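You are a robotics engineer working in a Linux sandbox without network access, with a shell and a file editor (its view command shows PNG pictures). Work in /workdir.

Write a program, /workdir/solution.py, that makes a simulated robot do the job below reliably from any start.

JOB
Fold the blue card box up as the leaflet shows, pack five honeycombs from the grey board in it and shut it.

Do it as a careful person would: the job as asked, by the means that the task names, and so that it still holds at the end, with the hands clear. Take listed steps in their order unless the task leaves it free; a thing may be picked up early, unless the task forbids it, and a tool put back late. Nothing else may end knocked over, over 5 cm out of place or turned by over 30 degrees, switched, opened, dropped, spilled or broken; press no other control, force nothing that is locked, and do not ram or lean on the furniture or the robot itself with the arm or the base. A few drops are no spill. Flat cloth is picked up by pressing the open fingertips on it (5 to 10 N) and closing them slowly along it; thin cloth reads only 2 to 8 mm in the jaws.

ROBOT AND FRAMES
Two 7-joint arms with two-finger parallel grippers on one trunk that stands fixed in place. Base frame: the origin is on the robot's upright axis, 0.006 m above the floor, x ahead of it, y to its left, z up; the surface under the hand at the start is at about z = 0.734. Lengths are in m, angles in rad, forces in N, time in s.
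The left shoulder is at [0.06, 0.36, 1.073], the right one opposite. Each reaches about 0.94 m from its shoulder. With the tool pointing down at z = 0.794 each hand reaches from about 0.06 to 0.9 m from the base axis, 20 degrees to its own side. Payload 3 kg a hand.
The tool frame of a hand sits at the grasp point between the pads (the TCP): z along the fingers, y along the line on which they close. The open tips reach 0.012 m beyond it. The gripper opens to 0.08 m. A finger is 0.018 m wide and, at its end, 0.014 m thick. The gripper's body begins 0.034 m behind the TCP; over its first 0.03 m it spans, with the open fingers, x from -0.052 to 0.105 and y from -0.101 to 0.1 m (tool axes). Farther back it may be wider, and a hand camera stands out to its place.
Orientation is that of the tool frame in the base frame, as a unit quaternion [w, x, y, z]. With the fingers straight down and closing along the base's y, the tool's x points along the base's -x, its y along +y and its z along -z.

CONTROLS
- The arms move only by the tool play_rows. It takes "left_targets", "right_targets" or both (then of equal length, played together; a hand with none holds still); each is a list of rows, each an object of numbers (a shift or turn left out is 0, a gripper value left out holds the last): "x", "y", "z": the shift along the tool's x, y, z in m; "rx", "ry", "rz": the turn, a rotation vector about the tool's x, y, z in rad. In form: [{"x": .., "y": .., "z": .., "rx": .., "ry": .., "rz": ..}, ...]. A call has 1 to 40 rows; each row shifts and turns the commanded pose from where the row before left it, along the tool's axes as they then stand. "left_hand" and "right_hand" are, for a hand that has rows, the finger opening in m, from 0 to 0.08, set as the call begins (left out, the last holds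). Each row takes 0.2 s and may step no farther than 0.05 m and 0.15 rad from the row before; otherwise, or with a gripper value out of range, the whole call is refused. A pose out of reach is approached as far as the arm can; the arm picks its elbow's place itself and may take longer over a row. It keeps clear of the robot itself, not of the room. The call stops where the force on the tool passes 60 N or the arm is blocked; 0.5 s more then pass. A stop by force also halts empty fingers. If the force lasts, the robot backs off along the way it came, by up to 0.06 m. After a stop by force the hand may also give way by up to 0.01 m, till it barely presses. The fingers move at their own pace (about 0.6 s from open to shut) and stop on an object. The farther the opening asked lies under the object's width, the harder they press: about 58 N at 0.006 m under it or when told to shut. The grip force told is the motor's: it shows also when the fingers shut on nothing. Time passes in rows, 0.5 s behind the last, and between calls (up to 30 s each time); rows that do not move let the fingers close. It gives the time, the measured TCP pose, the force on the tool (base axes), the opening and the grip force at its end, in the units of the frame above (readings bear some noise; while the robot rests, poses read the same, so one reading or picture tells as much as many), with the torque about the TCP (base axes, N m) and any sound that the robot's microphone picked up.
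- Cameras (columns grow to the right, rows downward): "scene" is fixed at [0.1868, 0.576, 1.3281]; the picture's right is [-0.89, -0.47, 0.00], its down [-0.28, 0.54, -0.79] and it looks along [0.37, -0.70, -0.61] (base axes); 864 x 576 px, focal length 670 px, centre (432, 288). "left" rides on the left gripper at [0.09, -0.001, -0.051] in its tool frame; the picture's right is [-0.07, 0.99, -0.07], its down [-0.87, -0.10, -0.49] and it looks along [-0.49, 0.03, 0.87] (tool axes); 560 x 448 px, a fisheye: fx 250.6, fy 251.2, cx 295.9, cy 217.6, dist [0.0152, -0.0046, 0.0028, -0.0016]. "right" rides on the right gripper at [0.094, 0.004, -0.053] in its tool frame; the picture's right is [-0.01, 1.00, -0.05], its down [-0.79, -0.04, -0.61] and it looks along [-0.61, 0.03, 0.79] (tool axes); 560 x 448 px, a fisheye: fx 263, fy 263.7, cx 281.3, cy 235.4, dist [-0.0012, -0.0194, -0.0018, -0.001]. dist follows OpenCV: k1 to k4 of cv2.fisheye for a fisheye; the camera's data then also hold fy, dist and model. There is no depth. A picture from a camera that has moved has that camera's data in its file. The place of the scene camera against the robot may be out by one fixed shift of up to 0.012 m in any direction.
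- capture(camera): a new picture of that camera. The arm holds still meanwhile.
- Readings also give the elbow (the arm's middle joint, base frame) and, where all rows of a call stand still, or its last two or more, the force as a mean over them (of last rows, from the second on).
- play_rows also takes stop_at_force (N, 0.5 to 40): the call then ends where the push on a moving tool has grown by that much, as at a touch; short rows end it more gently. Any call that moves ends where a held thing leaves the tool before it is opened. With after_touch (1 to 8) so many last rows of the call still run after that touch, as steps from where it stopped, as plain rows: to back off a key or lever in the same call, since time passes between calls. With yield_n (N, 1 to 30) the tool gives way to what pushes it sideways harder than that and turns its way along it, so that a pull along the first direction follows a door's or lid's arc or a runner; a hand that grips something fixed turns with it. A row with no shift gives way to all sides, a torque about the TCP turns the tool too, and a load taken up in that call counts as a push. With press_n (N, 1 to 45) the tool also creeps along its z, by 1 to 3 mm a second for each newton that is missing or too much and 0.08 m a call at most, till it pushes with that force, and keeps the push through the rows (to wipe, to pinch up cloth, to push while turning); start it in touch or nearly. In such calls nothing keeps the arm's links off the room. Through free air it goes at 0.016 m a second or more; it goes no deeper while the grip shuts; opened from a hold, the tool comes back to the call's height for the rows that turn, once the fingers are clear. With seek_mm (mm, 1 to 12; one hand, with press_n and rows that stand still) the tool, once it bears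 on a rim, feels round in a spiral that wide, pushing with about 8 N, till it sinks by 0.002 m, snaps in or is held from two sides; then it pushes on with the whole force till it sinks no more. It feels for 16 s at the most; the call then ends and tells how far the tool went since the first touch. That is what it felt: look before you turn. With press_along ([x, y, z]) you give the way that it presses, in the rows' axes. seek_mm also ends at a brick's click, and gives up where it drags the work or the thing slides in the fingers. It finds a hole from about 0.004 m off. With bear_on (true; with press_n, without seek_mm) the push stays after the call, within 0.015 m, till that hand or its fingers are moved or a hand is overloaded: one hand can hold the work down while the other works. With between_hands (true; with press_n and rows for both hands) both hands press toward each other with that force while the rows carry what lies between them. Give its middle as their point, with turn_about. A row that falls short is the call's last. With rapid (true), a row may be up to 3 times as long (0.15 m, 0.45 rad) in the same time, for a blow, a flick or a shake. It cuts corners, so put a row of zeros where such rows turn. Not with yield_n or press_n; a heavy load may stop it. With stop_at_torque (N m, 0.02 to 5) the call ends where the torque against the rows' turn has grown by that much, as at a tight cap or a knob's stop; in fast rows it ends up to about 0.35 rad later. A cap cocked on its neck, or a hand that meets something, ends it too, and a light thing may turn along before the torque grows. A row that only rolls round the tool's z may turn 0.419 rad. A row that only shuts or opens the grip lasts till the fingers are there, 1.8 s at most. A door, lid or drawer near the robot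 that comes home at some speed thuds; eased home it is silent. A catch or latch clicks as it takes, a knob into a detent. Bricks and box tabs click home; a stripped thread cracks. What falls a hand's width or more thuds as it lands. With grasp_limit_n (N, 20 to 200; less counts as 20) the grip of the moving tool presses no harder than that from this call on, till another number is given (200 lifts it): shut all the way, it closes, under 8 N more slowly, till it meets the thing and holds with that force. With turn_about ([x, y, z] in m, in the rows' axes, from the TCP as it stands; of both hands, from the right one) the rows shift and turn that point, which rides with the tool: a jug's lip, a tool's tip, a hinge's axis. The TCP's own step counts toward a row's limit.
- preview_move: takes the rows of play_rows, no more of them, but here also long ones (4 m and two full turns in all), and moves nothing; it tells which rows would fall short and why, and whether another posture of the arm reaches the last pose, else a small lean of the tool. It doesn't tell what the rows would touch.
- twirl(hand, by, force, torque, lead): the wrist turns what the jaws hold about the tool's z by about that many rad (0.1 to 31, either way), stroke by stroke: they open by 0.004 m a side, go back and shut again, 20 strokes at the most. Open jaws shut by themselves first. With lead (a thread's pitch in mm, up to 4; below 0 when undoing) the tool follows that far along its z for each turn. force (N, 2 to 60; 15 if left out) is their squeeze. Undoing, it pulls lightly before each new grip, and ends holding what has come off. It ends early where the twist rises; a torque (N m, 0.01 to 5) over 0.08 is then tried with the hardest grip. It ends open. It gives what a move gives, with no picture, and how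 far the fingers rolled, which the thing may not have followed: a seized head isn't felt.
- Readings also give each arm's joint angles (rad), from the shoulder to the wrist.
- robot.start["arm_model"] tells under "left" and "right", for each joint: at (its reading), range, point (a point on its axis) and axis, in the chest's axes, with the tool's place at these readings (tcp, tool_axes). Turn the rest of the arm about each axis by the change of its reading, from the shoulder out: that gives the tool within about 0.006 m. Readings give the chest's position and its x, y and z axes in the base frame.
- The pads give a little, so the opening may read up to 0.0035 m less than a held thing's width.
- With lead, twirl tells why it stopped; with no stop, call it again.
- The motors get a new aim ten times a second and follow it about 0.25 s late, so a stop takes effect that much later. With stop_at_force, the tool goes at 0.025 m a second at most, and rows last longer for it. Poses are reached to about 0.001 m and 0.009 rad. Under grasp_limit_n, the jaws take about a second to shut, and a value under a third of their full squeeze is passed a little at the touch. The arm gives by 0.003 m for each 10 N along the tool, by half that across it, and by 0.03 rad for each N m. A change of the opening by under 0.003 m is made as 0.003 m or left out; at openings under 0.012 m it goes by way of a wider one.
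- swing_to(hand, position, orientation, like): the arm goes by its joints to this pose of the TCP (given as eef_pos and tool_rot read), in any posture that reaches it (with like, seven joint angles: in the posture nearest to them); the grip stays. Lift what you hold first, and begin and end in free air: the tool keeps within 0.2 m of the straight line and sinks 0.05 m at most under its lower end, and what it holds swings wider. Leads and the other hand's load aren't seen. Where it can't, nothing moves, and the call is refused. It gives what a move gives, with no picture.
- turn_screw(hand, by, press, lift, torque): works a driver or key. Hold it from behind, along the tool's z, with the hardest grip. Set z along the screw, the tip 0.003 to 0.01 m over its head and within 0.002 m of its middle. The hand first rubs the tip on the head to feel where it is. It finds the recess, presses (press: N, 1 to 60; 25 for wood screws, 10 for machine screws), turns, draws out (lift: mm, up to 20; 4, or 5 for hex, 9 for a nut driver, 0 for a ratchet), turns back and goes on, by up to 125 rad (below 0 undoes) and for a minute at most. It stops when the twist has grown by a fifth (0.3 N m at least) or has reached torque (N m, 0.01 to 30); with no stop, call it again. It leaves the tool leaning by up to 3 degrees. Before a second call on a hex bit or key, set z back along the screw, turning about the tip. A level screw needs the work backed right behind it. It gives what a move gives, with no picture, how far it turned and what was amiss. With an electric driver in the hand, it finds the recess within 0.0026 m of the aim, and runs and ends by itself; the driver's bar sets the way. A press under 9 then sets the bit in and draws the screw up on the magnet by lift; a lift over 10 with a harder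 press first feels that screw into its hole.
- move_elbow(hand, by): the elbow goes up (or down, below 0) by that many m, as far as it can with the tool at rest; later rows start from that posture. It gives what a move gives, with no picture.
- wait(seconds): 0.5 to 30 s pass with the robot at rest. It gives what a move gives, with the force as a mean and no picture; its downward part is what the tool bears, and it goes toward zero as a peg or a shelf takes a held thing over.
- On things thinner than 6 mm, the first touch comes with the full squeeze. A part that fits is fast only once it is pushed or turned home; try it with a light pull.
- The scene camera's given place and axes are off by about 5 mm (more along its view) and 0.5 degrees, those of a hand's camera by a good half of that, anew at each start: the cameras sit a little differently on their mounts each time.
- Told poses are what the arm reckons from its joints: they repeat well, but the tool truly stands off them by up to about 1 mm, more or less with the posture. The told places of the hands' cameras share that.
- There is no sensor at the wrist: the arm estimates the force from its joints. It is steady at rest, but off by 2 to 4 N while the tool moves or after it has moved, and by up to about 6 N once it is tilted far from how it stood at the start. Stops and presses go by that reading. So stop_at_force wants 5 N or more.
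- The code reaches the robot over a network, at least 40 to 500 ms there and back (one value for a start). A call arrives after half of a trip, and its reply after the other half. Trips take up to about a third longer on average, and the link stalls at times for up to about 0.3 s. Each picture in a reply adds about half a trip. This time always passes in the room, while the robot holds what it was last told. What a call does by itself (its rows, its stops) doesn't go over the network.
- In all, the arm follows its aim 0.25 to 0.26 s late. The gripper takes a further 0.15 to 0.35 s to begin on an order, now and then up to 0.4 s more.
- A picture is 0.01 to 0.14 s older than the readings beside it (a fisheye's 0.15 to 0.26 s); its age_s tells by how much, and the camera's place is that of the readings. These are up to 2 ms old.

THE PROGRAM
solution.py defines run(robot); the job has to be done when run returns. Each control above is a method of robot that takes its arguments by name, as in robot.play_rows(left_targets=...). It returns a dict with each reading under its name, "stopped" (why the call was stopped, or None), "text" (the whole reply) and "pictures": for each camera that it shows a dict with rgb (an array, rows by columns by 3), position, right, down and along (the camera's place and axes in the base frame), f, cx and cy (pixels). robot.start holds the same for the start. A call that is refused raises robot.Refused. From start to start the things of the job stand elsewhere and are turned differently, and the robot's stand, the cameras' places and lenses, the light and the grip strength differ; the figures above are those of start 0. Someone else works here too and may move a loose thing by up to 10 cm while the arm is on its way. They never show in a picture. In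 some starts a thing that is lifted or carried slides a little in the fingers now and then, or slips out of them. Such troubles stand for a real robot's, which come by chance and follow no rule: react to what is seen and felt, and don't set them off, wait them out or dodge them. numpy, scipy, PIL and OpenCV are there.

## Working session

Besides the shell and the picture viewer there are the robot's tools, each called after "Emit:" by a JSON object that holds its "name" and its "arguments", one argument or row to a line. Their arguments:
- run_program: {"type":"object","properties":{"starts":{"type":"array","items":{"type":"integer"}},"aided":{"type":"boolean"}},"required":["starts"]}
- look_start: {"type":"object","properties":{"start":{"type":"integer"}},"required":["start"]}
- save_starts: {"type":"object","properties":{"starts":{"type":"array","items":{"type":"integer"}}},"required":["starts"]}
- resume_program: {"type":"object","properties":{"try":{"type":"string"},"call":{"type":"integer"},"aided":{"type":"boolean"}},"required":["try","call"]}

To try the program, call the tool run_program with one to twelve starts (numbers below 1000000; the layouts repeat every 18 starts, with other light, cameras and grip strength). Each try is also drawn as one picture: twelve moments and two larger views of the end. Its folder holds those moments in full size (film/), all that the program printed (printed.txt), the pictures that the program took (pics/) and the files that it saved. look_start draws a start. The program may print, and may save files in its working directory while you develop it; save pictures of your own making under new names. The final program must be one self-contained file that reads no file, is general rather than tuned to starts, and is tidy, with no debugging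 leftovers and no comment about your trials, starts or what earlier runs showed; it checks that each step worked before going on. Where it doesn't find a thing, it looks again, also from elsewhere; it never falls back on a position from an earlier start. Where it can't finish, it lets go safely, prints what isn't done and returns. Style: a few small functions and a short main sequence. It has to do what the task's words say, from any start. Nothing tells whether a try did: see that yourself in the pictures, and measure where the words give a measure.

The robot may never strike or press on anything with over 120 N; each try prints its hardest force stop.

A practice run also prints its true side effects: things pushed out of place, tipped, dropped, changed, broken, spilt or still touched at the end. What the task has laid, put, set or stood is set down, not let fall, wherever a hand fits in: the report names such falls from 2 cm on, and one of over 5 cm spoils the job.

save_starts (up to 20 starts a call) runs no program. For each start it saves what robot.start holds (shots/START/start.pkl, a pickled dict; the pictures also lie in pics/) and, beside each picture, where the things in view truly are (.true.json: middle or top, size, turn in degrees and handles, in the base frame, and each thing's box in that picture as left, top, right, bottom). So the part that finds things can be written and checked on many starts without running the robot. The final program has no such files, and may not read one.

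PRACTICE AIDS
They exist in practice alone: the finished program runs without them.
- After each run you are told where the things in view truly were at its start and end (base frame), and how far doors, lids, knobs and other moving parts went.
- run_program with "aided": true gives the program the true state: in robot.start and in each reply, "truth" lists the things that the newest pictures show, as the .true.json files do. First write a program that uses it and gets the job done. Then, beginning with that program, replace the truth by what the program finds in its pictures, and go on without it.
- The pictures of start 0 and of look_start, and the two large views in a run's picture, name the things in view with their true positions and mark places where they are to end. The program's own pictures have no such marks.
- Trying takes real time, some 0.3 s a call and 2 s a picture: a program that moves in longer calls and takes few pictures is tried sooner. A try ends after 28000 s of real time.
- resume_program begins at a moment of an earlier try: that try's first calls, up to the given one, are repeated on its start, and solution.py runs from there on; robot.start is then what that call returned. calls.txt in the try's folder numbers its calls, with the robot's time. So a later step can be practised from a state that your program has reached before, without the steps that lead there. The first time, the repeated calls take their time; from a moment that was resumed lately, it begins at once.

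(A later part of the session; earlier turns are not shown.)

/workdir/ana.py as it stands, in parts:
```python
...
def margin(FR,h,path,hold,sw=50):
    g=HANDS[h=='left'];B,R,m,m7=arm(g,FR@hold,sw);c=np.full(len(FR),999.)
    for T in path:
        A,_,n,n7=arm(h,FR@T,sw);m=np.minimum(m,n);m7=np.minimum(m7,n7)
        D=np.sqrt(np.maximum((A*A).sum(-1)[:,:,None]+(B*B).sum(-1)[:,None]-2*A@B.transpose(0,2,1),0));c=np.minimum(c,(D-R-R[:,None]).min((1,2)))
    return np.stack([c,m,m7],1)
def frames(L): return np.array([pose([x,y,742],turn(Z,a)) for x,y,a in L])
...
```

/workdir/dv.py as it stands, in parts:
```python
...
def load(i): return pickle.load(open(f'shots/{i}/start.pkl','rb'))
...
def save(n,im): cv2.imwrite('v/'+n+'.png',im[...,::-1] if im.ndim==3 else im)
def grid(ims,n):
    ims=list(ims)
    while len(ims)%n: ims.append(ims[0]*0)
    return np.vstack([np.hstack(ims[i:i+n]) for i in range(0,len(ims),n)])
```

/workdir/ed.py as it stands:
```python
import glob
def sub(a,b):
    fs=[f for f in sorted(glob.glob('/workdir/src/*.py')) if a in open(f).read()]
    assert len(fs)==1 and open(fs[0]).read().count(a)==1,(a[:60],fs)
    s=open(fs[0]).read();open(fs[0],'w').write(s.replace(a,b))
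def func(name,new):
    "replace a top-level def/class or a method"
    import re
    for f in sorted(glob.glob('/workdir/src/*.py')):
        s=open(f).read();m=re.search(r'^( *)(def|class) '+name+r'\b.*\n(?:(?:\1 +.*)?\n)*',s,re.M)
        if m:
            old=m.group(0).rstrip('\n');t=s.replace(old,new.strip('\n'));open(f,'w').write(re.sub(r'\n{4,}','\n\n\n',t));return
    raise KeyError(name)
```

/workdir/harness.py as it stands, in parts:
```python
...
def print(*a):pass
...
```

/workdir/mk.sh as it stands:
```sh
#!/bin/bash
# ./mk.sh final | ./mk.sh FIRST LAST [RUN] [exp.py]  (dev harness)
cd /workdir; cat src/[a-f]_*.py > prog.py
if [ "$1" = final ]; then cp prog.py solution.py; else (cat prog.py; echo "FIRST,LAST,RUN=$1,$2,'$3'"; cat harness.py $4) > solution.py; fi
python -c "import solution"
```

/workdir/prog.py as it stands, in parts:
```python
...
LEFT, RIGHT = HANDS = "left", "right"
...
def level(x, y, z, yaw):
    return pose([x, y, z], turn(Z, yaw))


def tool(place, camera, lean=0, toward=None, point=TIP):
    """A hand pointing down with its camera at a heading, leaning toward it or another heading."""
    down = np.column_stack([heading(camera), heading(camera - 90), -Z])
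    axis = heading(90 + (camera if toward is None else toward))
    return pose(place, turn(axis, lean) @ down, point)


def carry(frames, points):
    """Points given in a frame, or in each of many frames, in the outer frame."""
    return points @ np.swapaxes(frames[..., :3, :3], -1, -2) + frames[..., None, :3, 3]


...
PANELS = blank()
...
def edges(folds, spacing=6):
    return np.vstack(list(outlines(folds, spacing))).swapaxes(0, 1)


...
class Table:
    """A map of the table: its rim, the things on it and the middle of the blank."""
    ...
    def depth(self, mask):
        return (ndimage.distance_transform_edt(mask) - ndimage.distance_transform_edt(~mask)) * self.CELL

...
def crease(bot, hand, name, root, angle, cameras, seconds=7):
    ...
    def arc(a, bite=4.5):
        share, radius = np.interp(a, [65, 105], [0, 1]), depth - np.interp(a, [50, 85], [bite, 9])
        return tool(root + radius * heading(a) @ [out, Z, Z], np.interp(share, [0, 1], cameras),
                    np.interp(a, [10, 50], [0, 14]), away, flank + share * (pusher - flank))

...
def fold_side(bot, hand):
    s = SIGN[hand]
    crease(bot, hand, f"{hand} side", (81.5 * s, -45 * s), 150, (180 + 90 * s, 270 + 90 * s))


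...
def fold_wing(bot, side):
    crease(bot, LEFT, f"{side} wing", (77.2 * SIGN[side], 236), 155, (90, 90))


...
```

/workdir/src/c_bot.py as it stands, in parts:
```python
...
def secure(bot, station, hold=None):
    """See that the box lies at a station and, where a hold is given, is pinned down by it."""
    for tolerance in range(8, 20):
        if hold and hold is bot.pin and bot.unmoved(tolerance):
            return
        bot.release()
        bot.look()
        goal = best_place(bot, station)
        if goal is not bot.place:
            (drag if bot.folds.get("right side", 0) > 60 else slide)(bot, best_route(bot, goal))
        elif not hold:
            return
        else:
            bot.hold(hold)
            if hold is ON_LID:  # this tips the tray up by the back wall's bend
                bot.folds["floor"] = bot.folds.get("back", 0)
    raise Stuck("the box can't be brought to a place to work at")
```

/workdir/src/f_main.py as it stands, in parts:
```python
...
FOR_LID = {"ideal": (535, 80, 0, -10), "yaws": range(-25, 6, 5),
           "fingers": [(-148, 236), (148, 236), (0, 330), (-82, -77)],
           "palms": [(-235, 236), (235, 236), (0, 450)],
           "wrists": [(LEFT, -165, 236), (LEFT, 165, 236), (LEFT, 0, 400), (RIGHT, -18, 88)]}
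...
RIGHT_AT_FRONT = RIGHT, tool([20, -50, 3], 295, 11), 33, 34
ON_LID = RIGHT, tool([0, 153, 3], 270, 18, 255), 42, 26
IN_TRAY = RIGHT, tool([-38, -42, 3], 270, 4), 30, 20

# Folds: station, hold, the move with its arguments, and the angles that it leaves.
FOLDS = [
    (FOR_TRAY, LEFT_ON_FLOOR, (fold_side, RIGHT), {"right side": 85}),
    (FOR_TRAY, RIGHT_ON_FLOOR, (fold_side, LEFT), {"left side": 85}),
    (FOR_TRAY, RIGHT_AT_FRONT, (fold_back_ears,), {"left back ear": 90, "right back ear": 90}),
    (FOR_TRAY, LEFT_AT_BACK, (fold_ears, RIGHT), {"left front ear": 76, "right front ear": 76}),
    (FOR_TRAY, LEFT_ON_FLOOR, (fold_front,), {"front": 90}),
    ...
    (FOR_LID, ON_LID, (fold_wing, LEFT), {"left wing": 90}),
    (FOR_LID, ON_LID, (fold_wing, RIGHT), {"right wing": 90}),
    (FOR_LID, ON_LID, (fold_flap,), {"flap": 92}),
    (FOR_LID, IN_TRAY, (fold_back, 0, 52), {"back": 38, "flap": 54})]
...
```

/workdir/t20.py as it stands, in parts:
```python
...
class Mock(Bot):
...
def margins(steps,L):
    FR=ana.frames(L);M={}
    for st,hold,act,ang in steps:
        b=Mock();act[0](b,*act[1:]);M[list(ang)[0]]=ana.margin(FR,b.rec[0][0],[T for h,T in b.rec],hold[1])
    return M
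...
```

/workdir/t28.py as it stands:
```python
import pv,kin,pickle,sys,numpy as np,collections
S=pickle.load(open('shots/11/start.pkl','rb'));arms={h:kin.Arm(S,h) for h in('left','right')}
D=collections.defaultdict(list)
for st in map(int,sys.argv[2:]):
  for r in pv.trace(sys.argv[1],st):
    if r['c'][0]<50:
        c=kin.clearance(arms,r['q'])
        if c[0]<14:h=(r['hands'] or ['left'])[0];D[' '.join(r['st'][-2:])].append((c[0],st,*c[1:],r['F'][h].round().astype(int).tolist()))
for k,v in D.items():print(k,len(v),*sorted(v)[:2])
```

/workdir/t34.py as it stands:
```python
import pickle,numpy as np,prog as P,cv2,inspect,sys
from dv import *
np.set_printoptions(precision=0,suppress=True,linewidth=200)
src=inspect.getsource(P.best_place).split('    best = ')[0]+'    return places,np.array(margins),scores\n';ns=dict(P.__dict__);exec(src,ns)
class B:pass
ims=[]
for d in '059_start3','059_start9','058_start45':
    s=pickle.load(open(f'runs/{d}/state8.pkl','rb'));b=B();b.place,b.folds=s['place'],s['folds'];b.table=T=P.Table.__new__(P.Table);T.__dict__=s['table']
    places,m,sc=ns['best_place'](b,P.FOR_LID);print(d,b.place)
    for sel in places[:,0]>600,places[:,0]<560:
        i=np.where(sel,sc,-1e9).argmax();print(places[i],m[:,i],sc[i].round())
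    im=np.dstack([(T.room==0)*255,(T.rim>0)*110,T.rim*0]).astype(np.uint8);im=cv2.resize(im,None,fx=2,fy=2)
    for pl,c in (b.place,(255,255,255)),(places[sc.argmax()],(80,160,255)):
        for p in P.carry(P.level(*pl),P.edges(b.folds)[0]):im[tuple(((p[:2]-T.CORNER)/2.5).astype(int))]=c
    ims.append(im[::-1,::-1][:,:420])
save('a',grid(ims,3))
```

View /workdir/v/a.png

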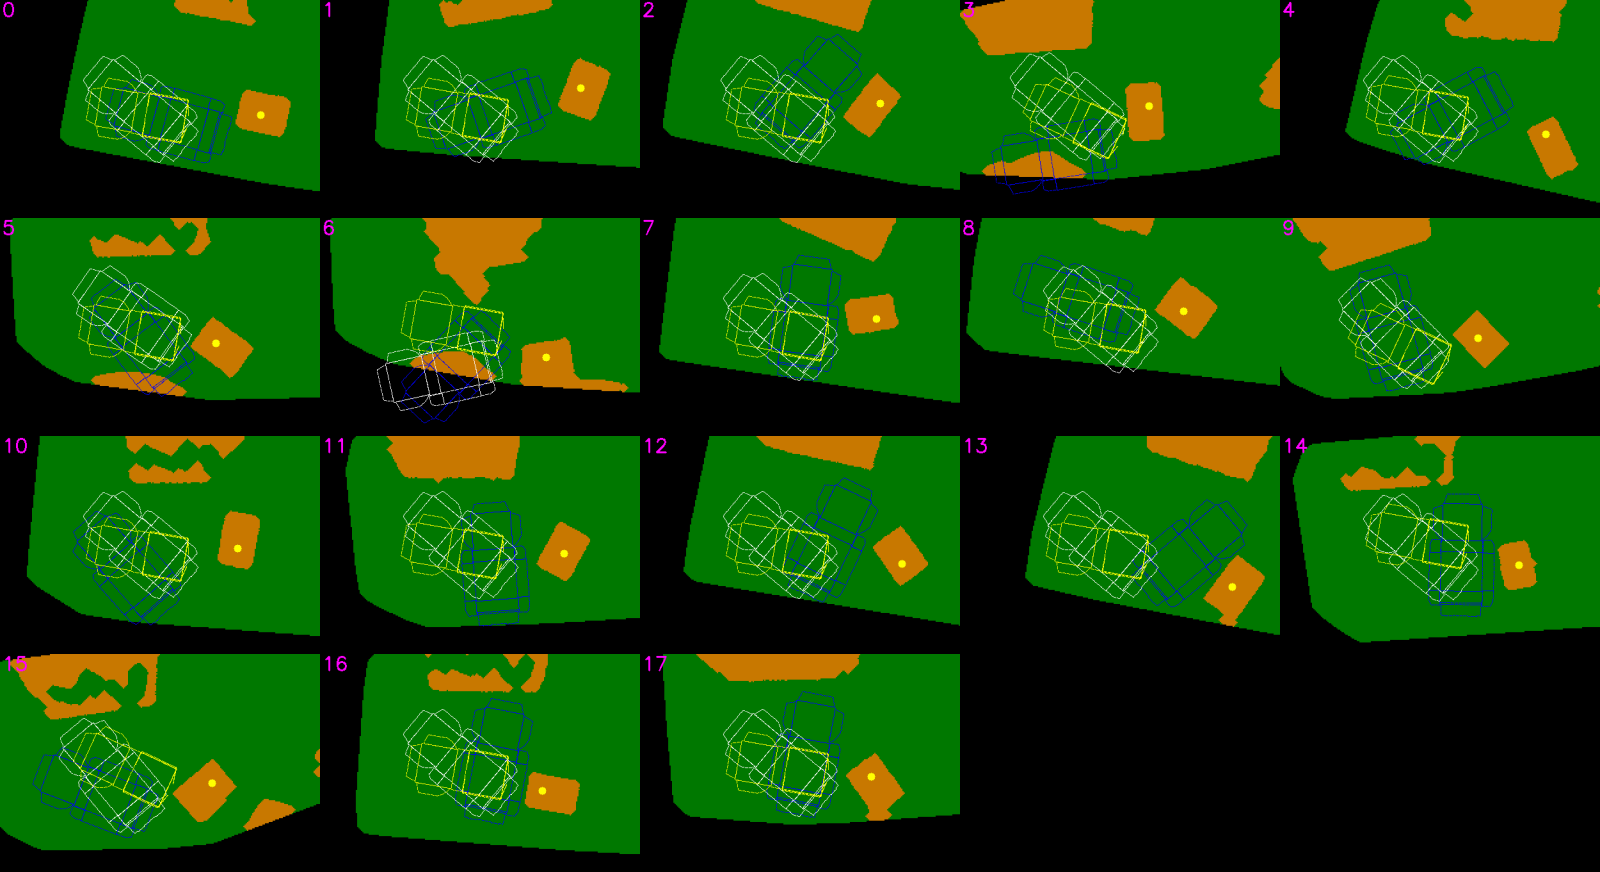

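```bash
cd /workdir && cat > t36.py <<'E'
from t20 import *
np.set_printoptions(precision=0,suppress=True,linewidth=200)
L=[(490,180,-25),(460,160,-25),(510,140,-25),(440,215,-20),(470,170,-20),(480,200,-15),(540,80,-10)]
M=margins(FOLDS[5:],L)
for k,v in M.items():print(k.ljust(11),*v)
E
python t36.py; sed -i 's/T.room==0/T.room<=0/' t34.py; python - <<'E'
import pickle,numpy as np,prog as P,cv2,inspect,sys,pv
from dv import *
np.set_printoptions(precision=0,suppress=True,linewidth=200)
src=inspect.getsource(P.best_place).split('    best = ')[0]+'    return places,np.array(margins),scores\n';ns=dict(P.__dict__);exec(src,ns)
class B:pass
ims=[]
for d in '059_start3','059_start9','058_start39':
    s=pickle.load(open(f'runs/{d}/state7.pkl','rb'));b=B();b.place,b.folds=s['place'],{**s['folds'],'front':90,'top':90,'inner':90};b.table=T=P.Table.__new__(P.Table);T.__dict__=s['table'];T.room=T.depth(T.room>0)
    places,m,sc=ns['best_place'](b,P.FOR_LID);print(d,b.place)
    for y in -25,-20,-15,-10:
        i=np.where(places[:,3]==y,sc,-1e9).argmax();print(places[i],m[:,i],sc[i].round())
    im=np.dstack([(T.room<0)*255,(T.rim>0)*110,T.rim*0]).astype(np.uint8);im=cv2.resize(im,None,fx=2,fy=2)
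    for pl,c in (b.place,(255,255,255)),(places[sc.argmax()],(80,160,255)):
        for p in P.carry(P.level(*pl),P.edges(b.folds,2)[0]):im[tuple(((p[:2]-T.CORNER)/2.5).astype(int))]=c
    ims.append(im[::-1,::-1][:,:420])
save('a',grid(ims,3))
E
```

```text
flap        [ 49. -19. 109.] [ 49.   9. 100.] [ 49.  -2. 107.] [ 49. -18. 107.] [ 49.   0. 103.] [ 49. -22. 102.] [49. 32. 85.]
back        [ 16. 118.  76.] [ 16. 140.  72.] [ 16. 135.  75.] [ 16. 108.  71.] [ 16. 134.  70.] [ 16. 113.  69.] [ 16. 143.  63.]
left wing   [ 46. -19. 109.] [ 46.   9. 100.] [ 46.  -2. 107.] [ 46. -18. 109.] [ 46.   0. 107.] [ 46. -22. 120.] [ 46.  30. 121.]
right wing  [ -8. -19. 109.] [ -1.   9. 100.] [ -6.  -2. 107.] [  0. -18. 109.] [  3.   0. 107.] [  4. -22. 120.] [ 21.  32. 121.]
059_start3 [468. 304. 737. -52.]
[420. 220. 737. -25.] [ 65.  94.  38.  -1.  11. 155. 189.  -2.] -13.0
[430. 220. 737. -20.] [ 77.  80.  38.  -2.  -3. 158. 204.  -5.] -14.0
[460. 210. 737. -15.] [107.  53.  17.  -9.  -5. 143. 207.  -8.] -16.0
[480. 210. 737. -10.] [129.  43.  11.  -2. -11. 138. 209. -15.] -22.0
059_start9 [507. 239. 742. -47.]
[460. 160. 742. -25.] [ 48. 143.  89.  20.  27. 114. 173.  28.] 11.0
[470. 170. 742. -20.] [ 62. 138.  79.  16.  15. 119. 187.  17.] 8.0
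[490. 170. 742. -15.] [ 83. 129.  64.  15.   9. 115. 196.   9.] 4.0
[520. 160. 742. -10.] [114. 105.  46.   8.  12. 102. 200.   4.] 0.0
058_start39 [509. 279. 737. -45.]
[430. 200. 737. -25.] [ 68. 122.  57.  14.  13. 145. 187.  10.] -0.0
[460. 190. 737. -20.] [ 97. 106.  38.  10.  13. 129. 188.   5.] -3.0
[480. 180. 737. -15.] [117.  86.  32.   3.   4. 124. 200.   6.] -3.0
[500. 180. 737. -10.] [140.  63.  23.   8.  -1. 121. 210.  -1.] -7.0
```

View /workdir/v/a.png

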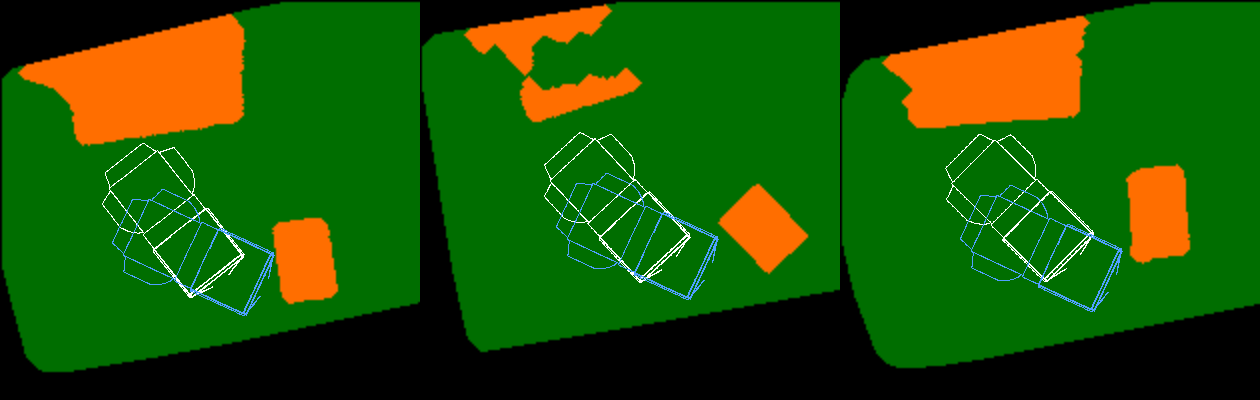

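```bash
cd /workdir && python - <<'E'
from ed import *
sub('''np.interp(a, [10, 50], [0, 14]), away, flank + share''','''np.interp(a, [10, 50], [0, 14]), 0.75 * away + 0.25 * cameras[1],
                    flank + share''')
sub("(180 + 90 * s, 270 + 90 * s))","(-90 * s, 90 - 90 * s))")
E
./mk.sh 0 15; sed -i 's/(490,180,-25),/(420,220,-25),(490,180,-25),/' t36.py; python t36.py; python -c "
import prog as P
print({k:v[2] for k,v in P.PANELS.items()})"
```

```text
flap        [ 48. -15. 101.] [ 49. -19. 109.] [ 49.   9. 100.] [ 49.  -2. 107.] [ 49. -18. 107.] [ 49.   0. 103.] [ 49. -22. 102.] [49. 32. 85.]
back        [16. 94. 74.] [ 16. 118.  76.] [ 16. 140.  72.] [ 16. 135.  75.] [ 16. 108.  71.] [ 16. 134.  70.] [ 16. 113.  69.] [ 16. 143.  63.]
left wing   [ 46. -15. 101.] [ 46. -19. 109.] [ 46.   9. 100.] [ 46.  -2. 107.] [ 46. -18. 109.] [ 46.   0. 107.] [ 46. -22. 120.] [ 46.  32. 121.]
right wing  [ -4. -15. 101.] [ -8. -19. 109.] [ -1.   9. 100.] [ -6.  -2. 107.] [  0. -18. 109.] [  3.   0. 107.] [  4. -22. 120.] [ 21.  32. 121.]
{'floor': 270, 'front': 270, 'top': 270, 'inner': 270, 'back': 90, 'lid': 90, 'flap': 90, 'left side': 180, 'right side': 0, 'left back ear': 90, 'right back ear': 90, 'left front ear': -90, 'right front ear': 270, 'left wing': 180, 'right wing': 0}
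```

```bash
cd /workdir && python t28.py 059 9 | tail -12; python - <<'E'
from t20 import *
np.set_printoptions(precision=0,suppress=True,linewidth=200)
L=[(420,220,-25),(490,180,-25),(460,160,-25),(510,140,-25),(440,215,-20),(470,170,-20),(540,80,-10)];FR=ana.frames(L)
b=Mock();fold_wing(b,RIGHT)
for h,T in b.rec:print((T@[0,0,12,1])[:3],*[ana.margin(FR,LEFT,[T],ON_LID[1],sw)[:,0] for sw in (50,65)],ana.margin(FR,LEFT,[T],tool([0,153,3],270,18,270))[:,0],ana.margin(FR,LEFT,[T],tool([-15,153,3],270,20,255))[:,0])
E
```

```text
fold_front:702 1 (12, 9, 'edge', 'edge', [1, 3, 5])
fold_front:703 latch:712 1 (12, 9, 'edge', 'edge', [0, 5, 4])
fold_front:703 latch:719 1 (13, 9, 'l7', 'edge', [0, 0, 0])
latch:720 touch:371 1 (12, 9, 'l7', 'edge', [0, -2, 5])
crease:624 feel_edge:601 1 (12, 9, 'wrist', 'l7', [-1, 1, -1])
feel_edge:602 touch:371 1 (9, 9, 'wrist', 'l7', [0, 1, 1])
crease:624 feel_edge:605 1 (7, 9, 'wrist', 'l7', [7, 1, 0])
fold_wing:724 crease:628 1 (10, 9, 'wrist', 'l6', [-2, 1, 5])
crease:629 wait:377 1 (9, 9, 'wrist', 'l6', [-1, 2, 4])
[138. 236.  90.] [25. 24. 27. 25. 28. 31. 47.] [29. 27. 32. 28. 33. 35. 53.] [20. 17. 23. 19. 24. 26. 45.] [41. 40. 43. 41. 44. 46. 61.]
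[138. 236.   0.] [-0. -3.  2. -2.  3.  5. 21.] [ 2. -1.  5.  0.  6.  9. 26.] [-4. -8. -2. -7. -0.  2. 20.] [14. 11. 15. 12. 16. 18. 33.]
[ 65. 236.   9.] [12. 10. 14. 11. 15. 18. 37.] [16. 14. 20. 16. 21. 24. 45.] [ 9.  7. 13.  9. 14. 17. 37.] [25. 23. 27. 24. 28. 30. 47.]
[ 69. 236.  15.] [15. 13. 18. 15. 18. 21. 39.] [20. 18. 23. 19. 24. 27. 47.] [12. 10. 15. 12. 16. 19. 39.] [28. 27. 31. 28. 31. 34. 50.]
[ 75. 236.  20.] [19. 17. 21. 18. 22. 24. 41.] [23. 21. 26. 23. 27. 30. 49.] [15. 13. 18. 15. 19. 22. 40.] [33. 31. 35. 32. 35. 37. 52.]
[ 81. 236.  23.] [23. 21. 25. 22. 26. 28. 43.] [27. 25. 30. 26. 30. 33. 50.] [18. 16. 21. 18. 22. 24. 41.] [37. 36. 39. 37. 39. 41. 55.]
[ 88. 236.  25.] [26. 25. 28. 26. 29. 31. 44.] [30. 28. 33. 29. 33. 36. 52.] [21. 19. 23. 20. 24. 26. 42.] [41. 40. 43. 41. 43. 45. 57.]
[ 96. 236.  25.] [30. 29. 32. 29. 32. 34. 46.] [33. 32. 35. 32. 36. 38. 53.] [24. 22. 26. 23. 27. 29. 43.] [46. 45. 47. 45. 47. 49. 60.]
[104. 236.  25.] [34. 33. 35. 33. 36. 37. 48.] [37. 35. 39. 36. 40. 41. 55.] [27. 25. 28. 26. 29. 31. 44.] [50. 49. 51. 50. 52. 53. 62.]
[112. 236.  22.] [38. 37. 39. 37. 39. 40. 50.] [40. 38. 41. 39. 42. 44. 56.] [30. 28. 31. 28. 32. 33. 45.] [54. 53. 55. 54. 55. 56. 65.]
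[118. 236.  17.] [21. 19. 22. 20. 23. 24. 37.] [24. 21. 25. 22. 27. 28. 43.] [14. 11. 16. 12. 17. 19. 34.] [36. 35. 38. 36. 38. 40. 51.]
[122. 236.  10.] [ 4.  2.  7.  3.  8. 10. 27.] [ 8.  5. 11.  6. 12. 15. 33.] [-0. -4.  2. -2.  4.  7. 26.] [19. 17. 21. 18. 22. 24. 40.]
[124. 236.   3.] [-4. -8. -1. -6.  0.  3. 21.] [-1. -4.  2. -3.  4.  7. 27.] [ -7. -11.  -3. -10.  -1.   2.  22.] [ 8.  6. 10.  7. 12. 14. 31.]
[122. 236.  74.] [60. 59. 60. 59. 61. 62. 71.] [62. 60. 63. 61. 64. 65. 74.] [49. 48. 51. 49. 51. 53. 64.] [77. 77. 78. 77. 78. 79. 80.]
[ 88. 236.  25.] [26. 25. 28. 26. 29. 31. 44.] [30. 28. 33. 29. 33. 36. 52.] [21. 19. 23. 20. 24. 26. 42.] [41. 40. 43. 41. 43. 45. 57.]
[ 69. 236.  15.] [15. 13. 18. 15. 18. 21. 39.] [20. 18. 23. 19. 24. 27. 47.] [12. 10. 15. 12. 16. 19. 39.] [28. 27. 31. 28. 31. 34. 50.]
```

```bash
cd /workdir && python - <<'E'
from ed import *
sub('''np.interp(a, [10, 50], [0, 14]), 0.75 * away + 0.25 * cameras[1],
                    flank + share''','''np.interp(a, [10, 50], [0, 14]), away, flank + share''')
sub('''ON_LID = RIGHT, tool([0, 153, 3], 270, 18, 255), 42, 26
''','''ON_LID = RIGHT, tool([0, 153, 3], 270, 18, 255), 42, 26
ON_LID_ASIDE = RIGHT, tool([-16, 153, 3], 270, 18, 255), 42, 26
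''')
sub("(FOR_LID, ON_LID, (fold_wing, RIGHT)","(FOR_LID, ON_LID_ASIDE, (fold_wing, RIGHT)")
sub("(FOR_LID, ON_LID, (fold_flap,)","(FOR_LID, ON_LID_ASIDE, (fold_flap,)")
sub("if hold is ON_LID:  # this tips","if hold is ON_LID or hold is ON_LID_ASIDE:  # these tip")
E
./mk.sh 0 15; python t36.py; grep -n "these tip" src/*
```

```text
flap        [ 41. -14.  99.] [ 43. -16. 107.] [49. 11. 98.] [ 49.   0. 105.] [ 49. -16. 107.] [ 49.   3. 103.] [ 49. -18. 102.] [49. 39. 85.]
back        [16. 94. 74.] [ 16. 118.  76.] [ 16. 140.  72.] [ 16. 135.  75.] [ 16. 108.  71.] [ 16. 134.  70.] [ 16. 113.  69.] [ 16. 143.  63.]
left wing   [ 46. -15. 101.] [ 46. -19. 109.] [ 46.   9. 100.] [ 46.  -2. 107.] [ 46. -18. 109.] [ 46.   0. 107.] [ 46. -22. 120.] [ 46.  30. 121.]
right wing  [  3. -14.  99.] [ -0. -16. 107.] [ 5. 11. 98.] [  1.   0. 105.] [  6. -16. 107.] [  8.   3. 105.] [  9. -18. 117.] [ 25.  39. 118.]
src/c_bot.py:309:            if hold is ON_LID or hold is ON_LID_ASIDE:  # these tip the tray up by the back wall's bend
```

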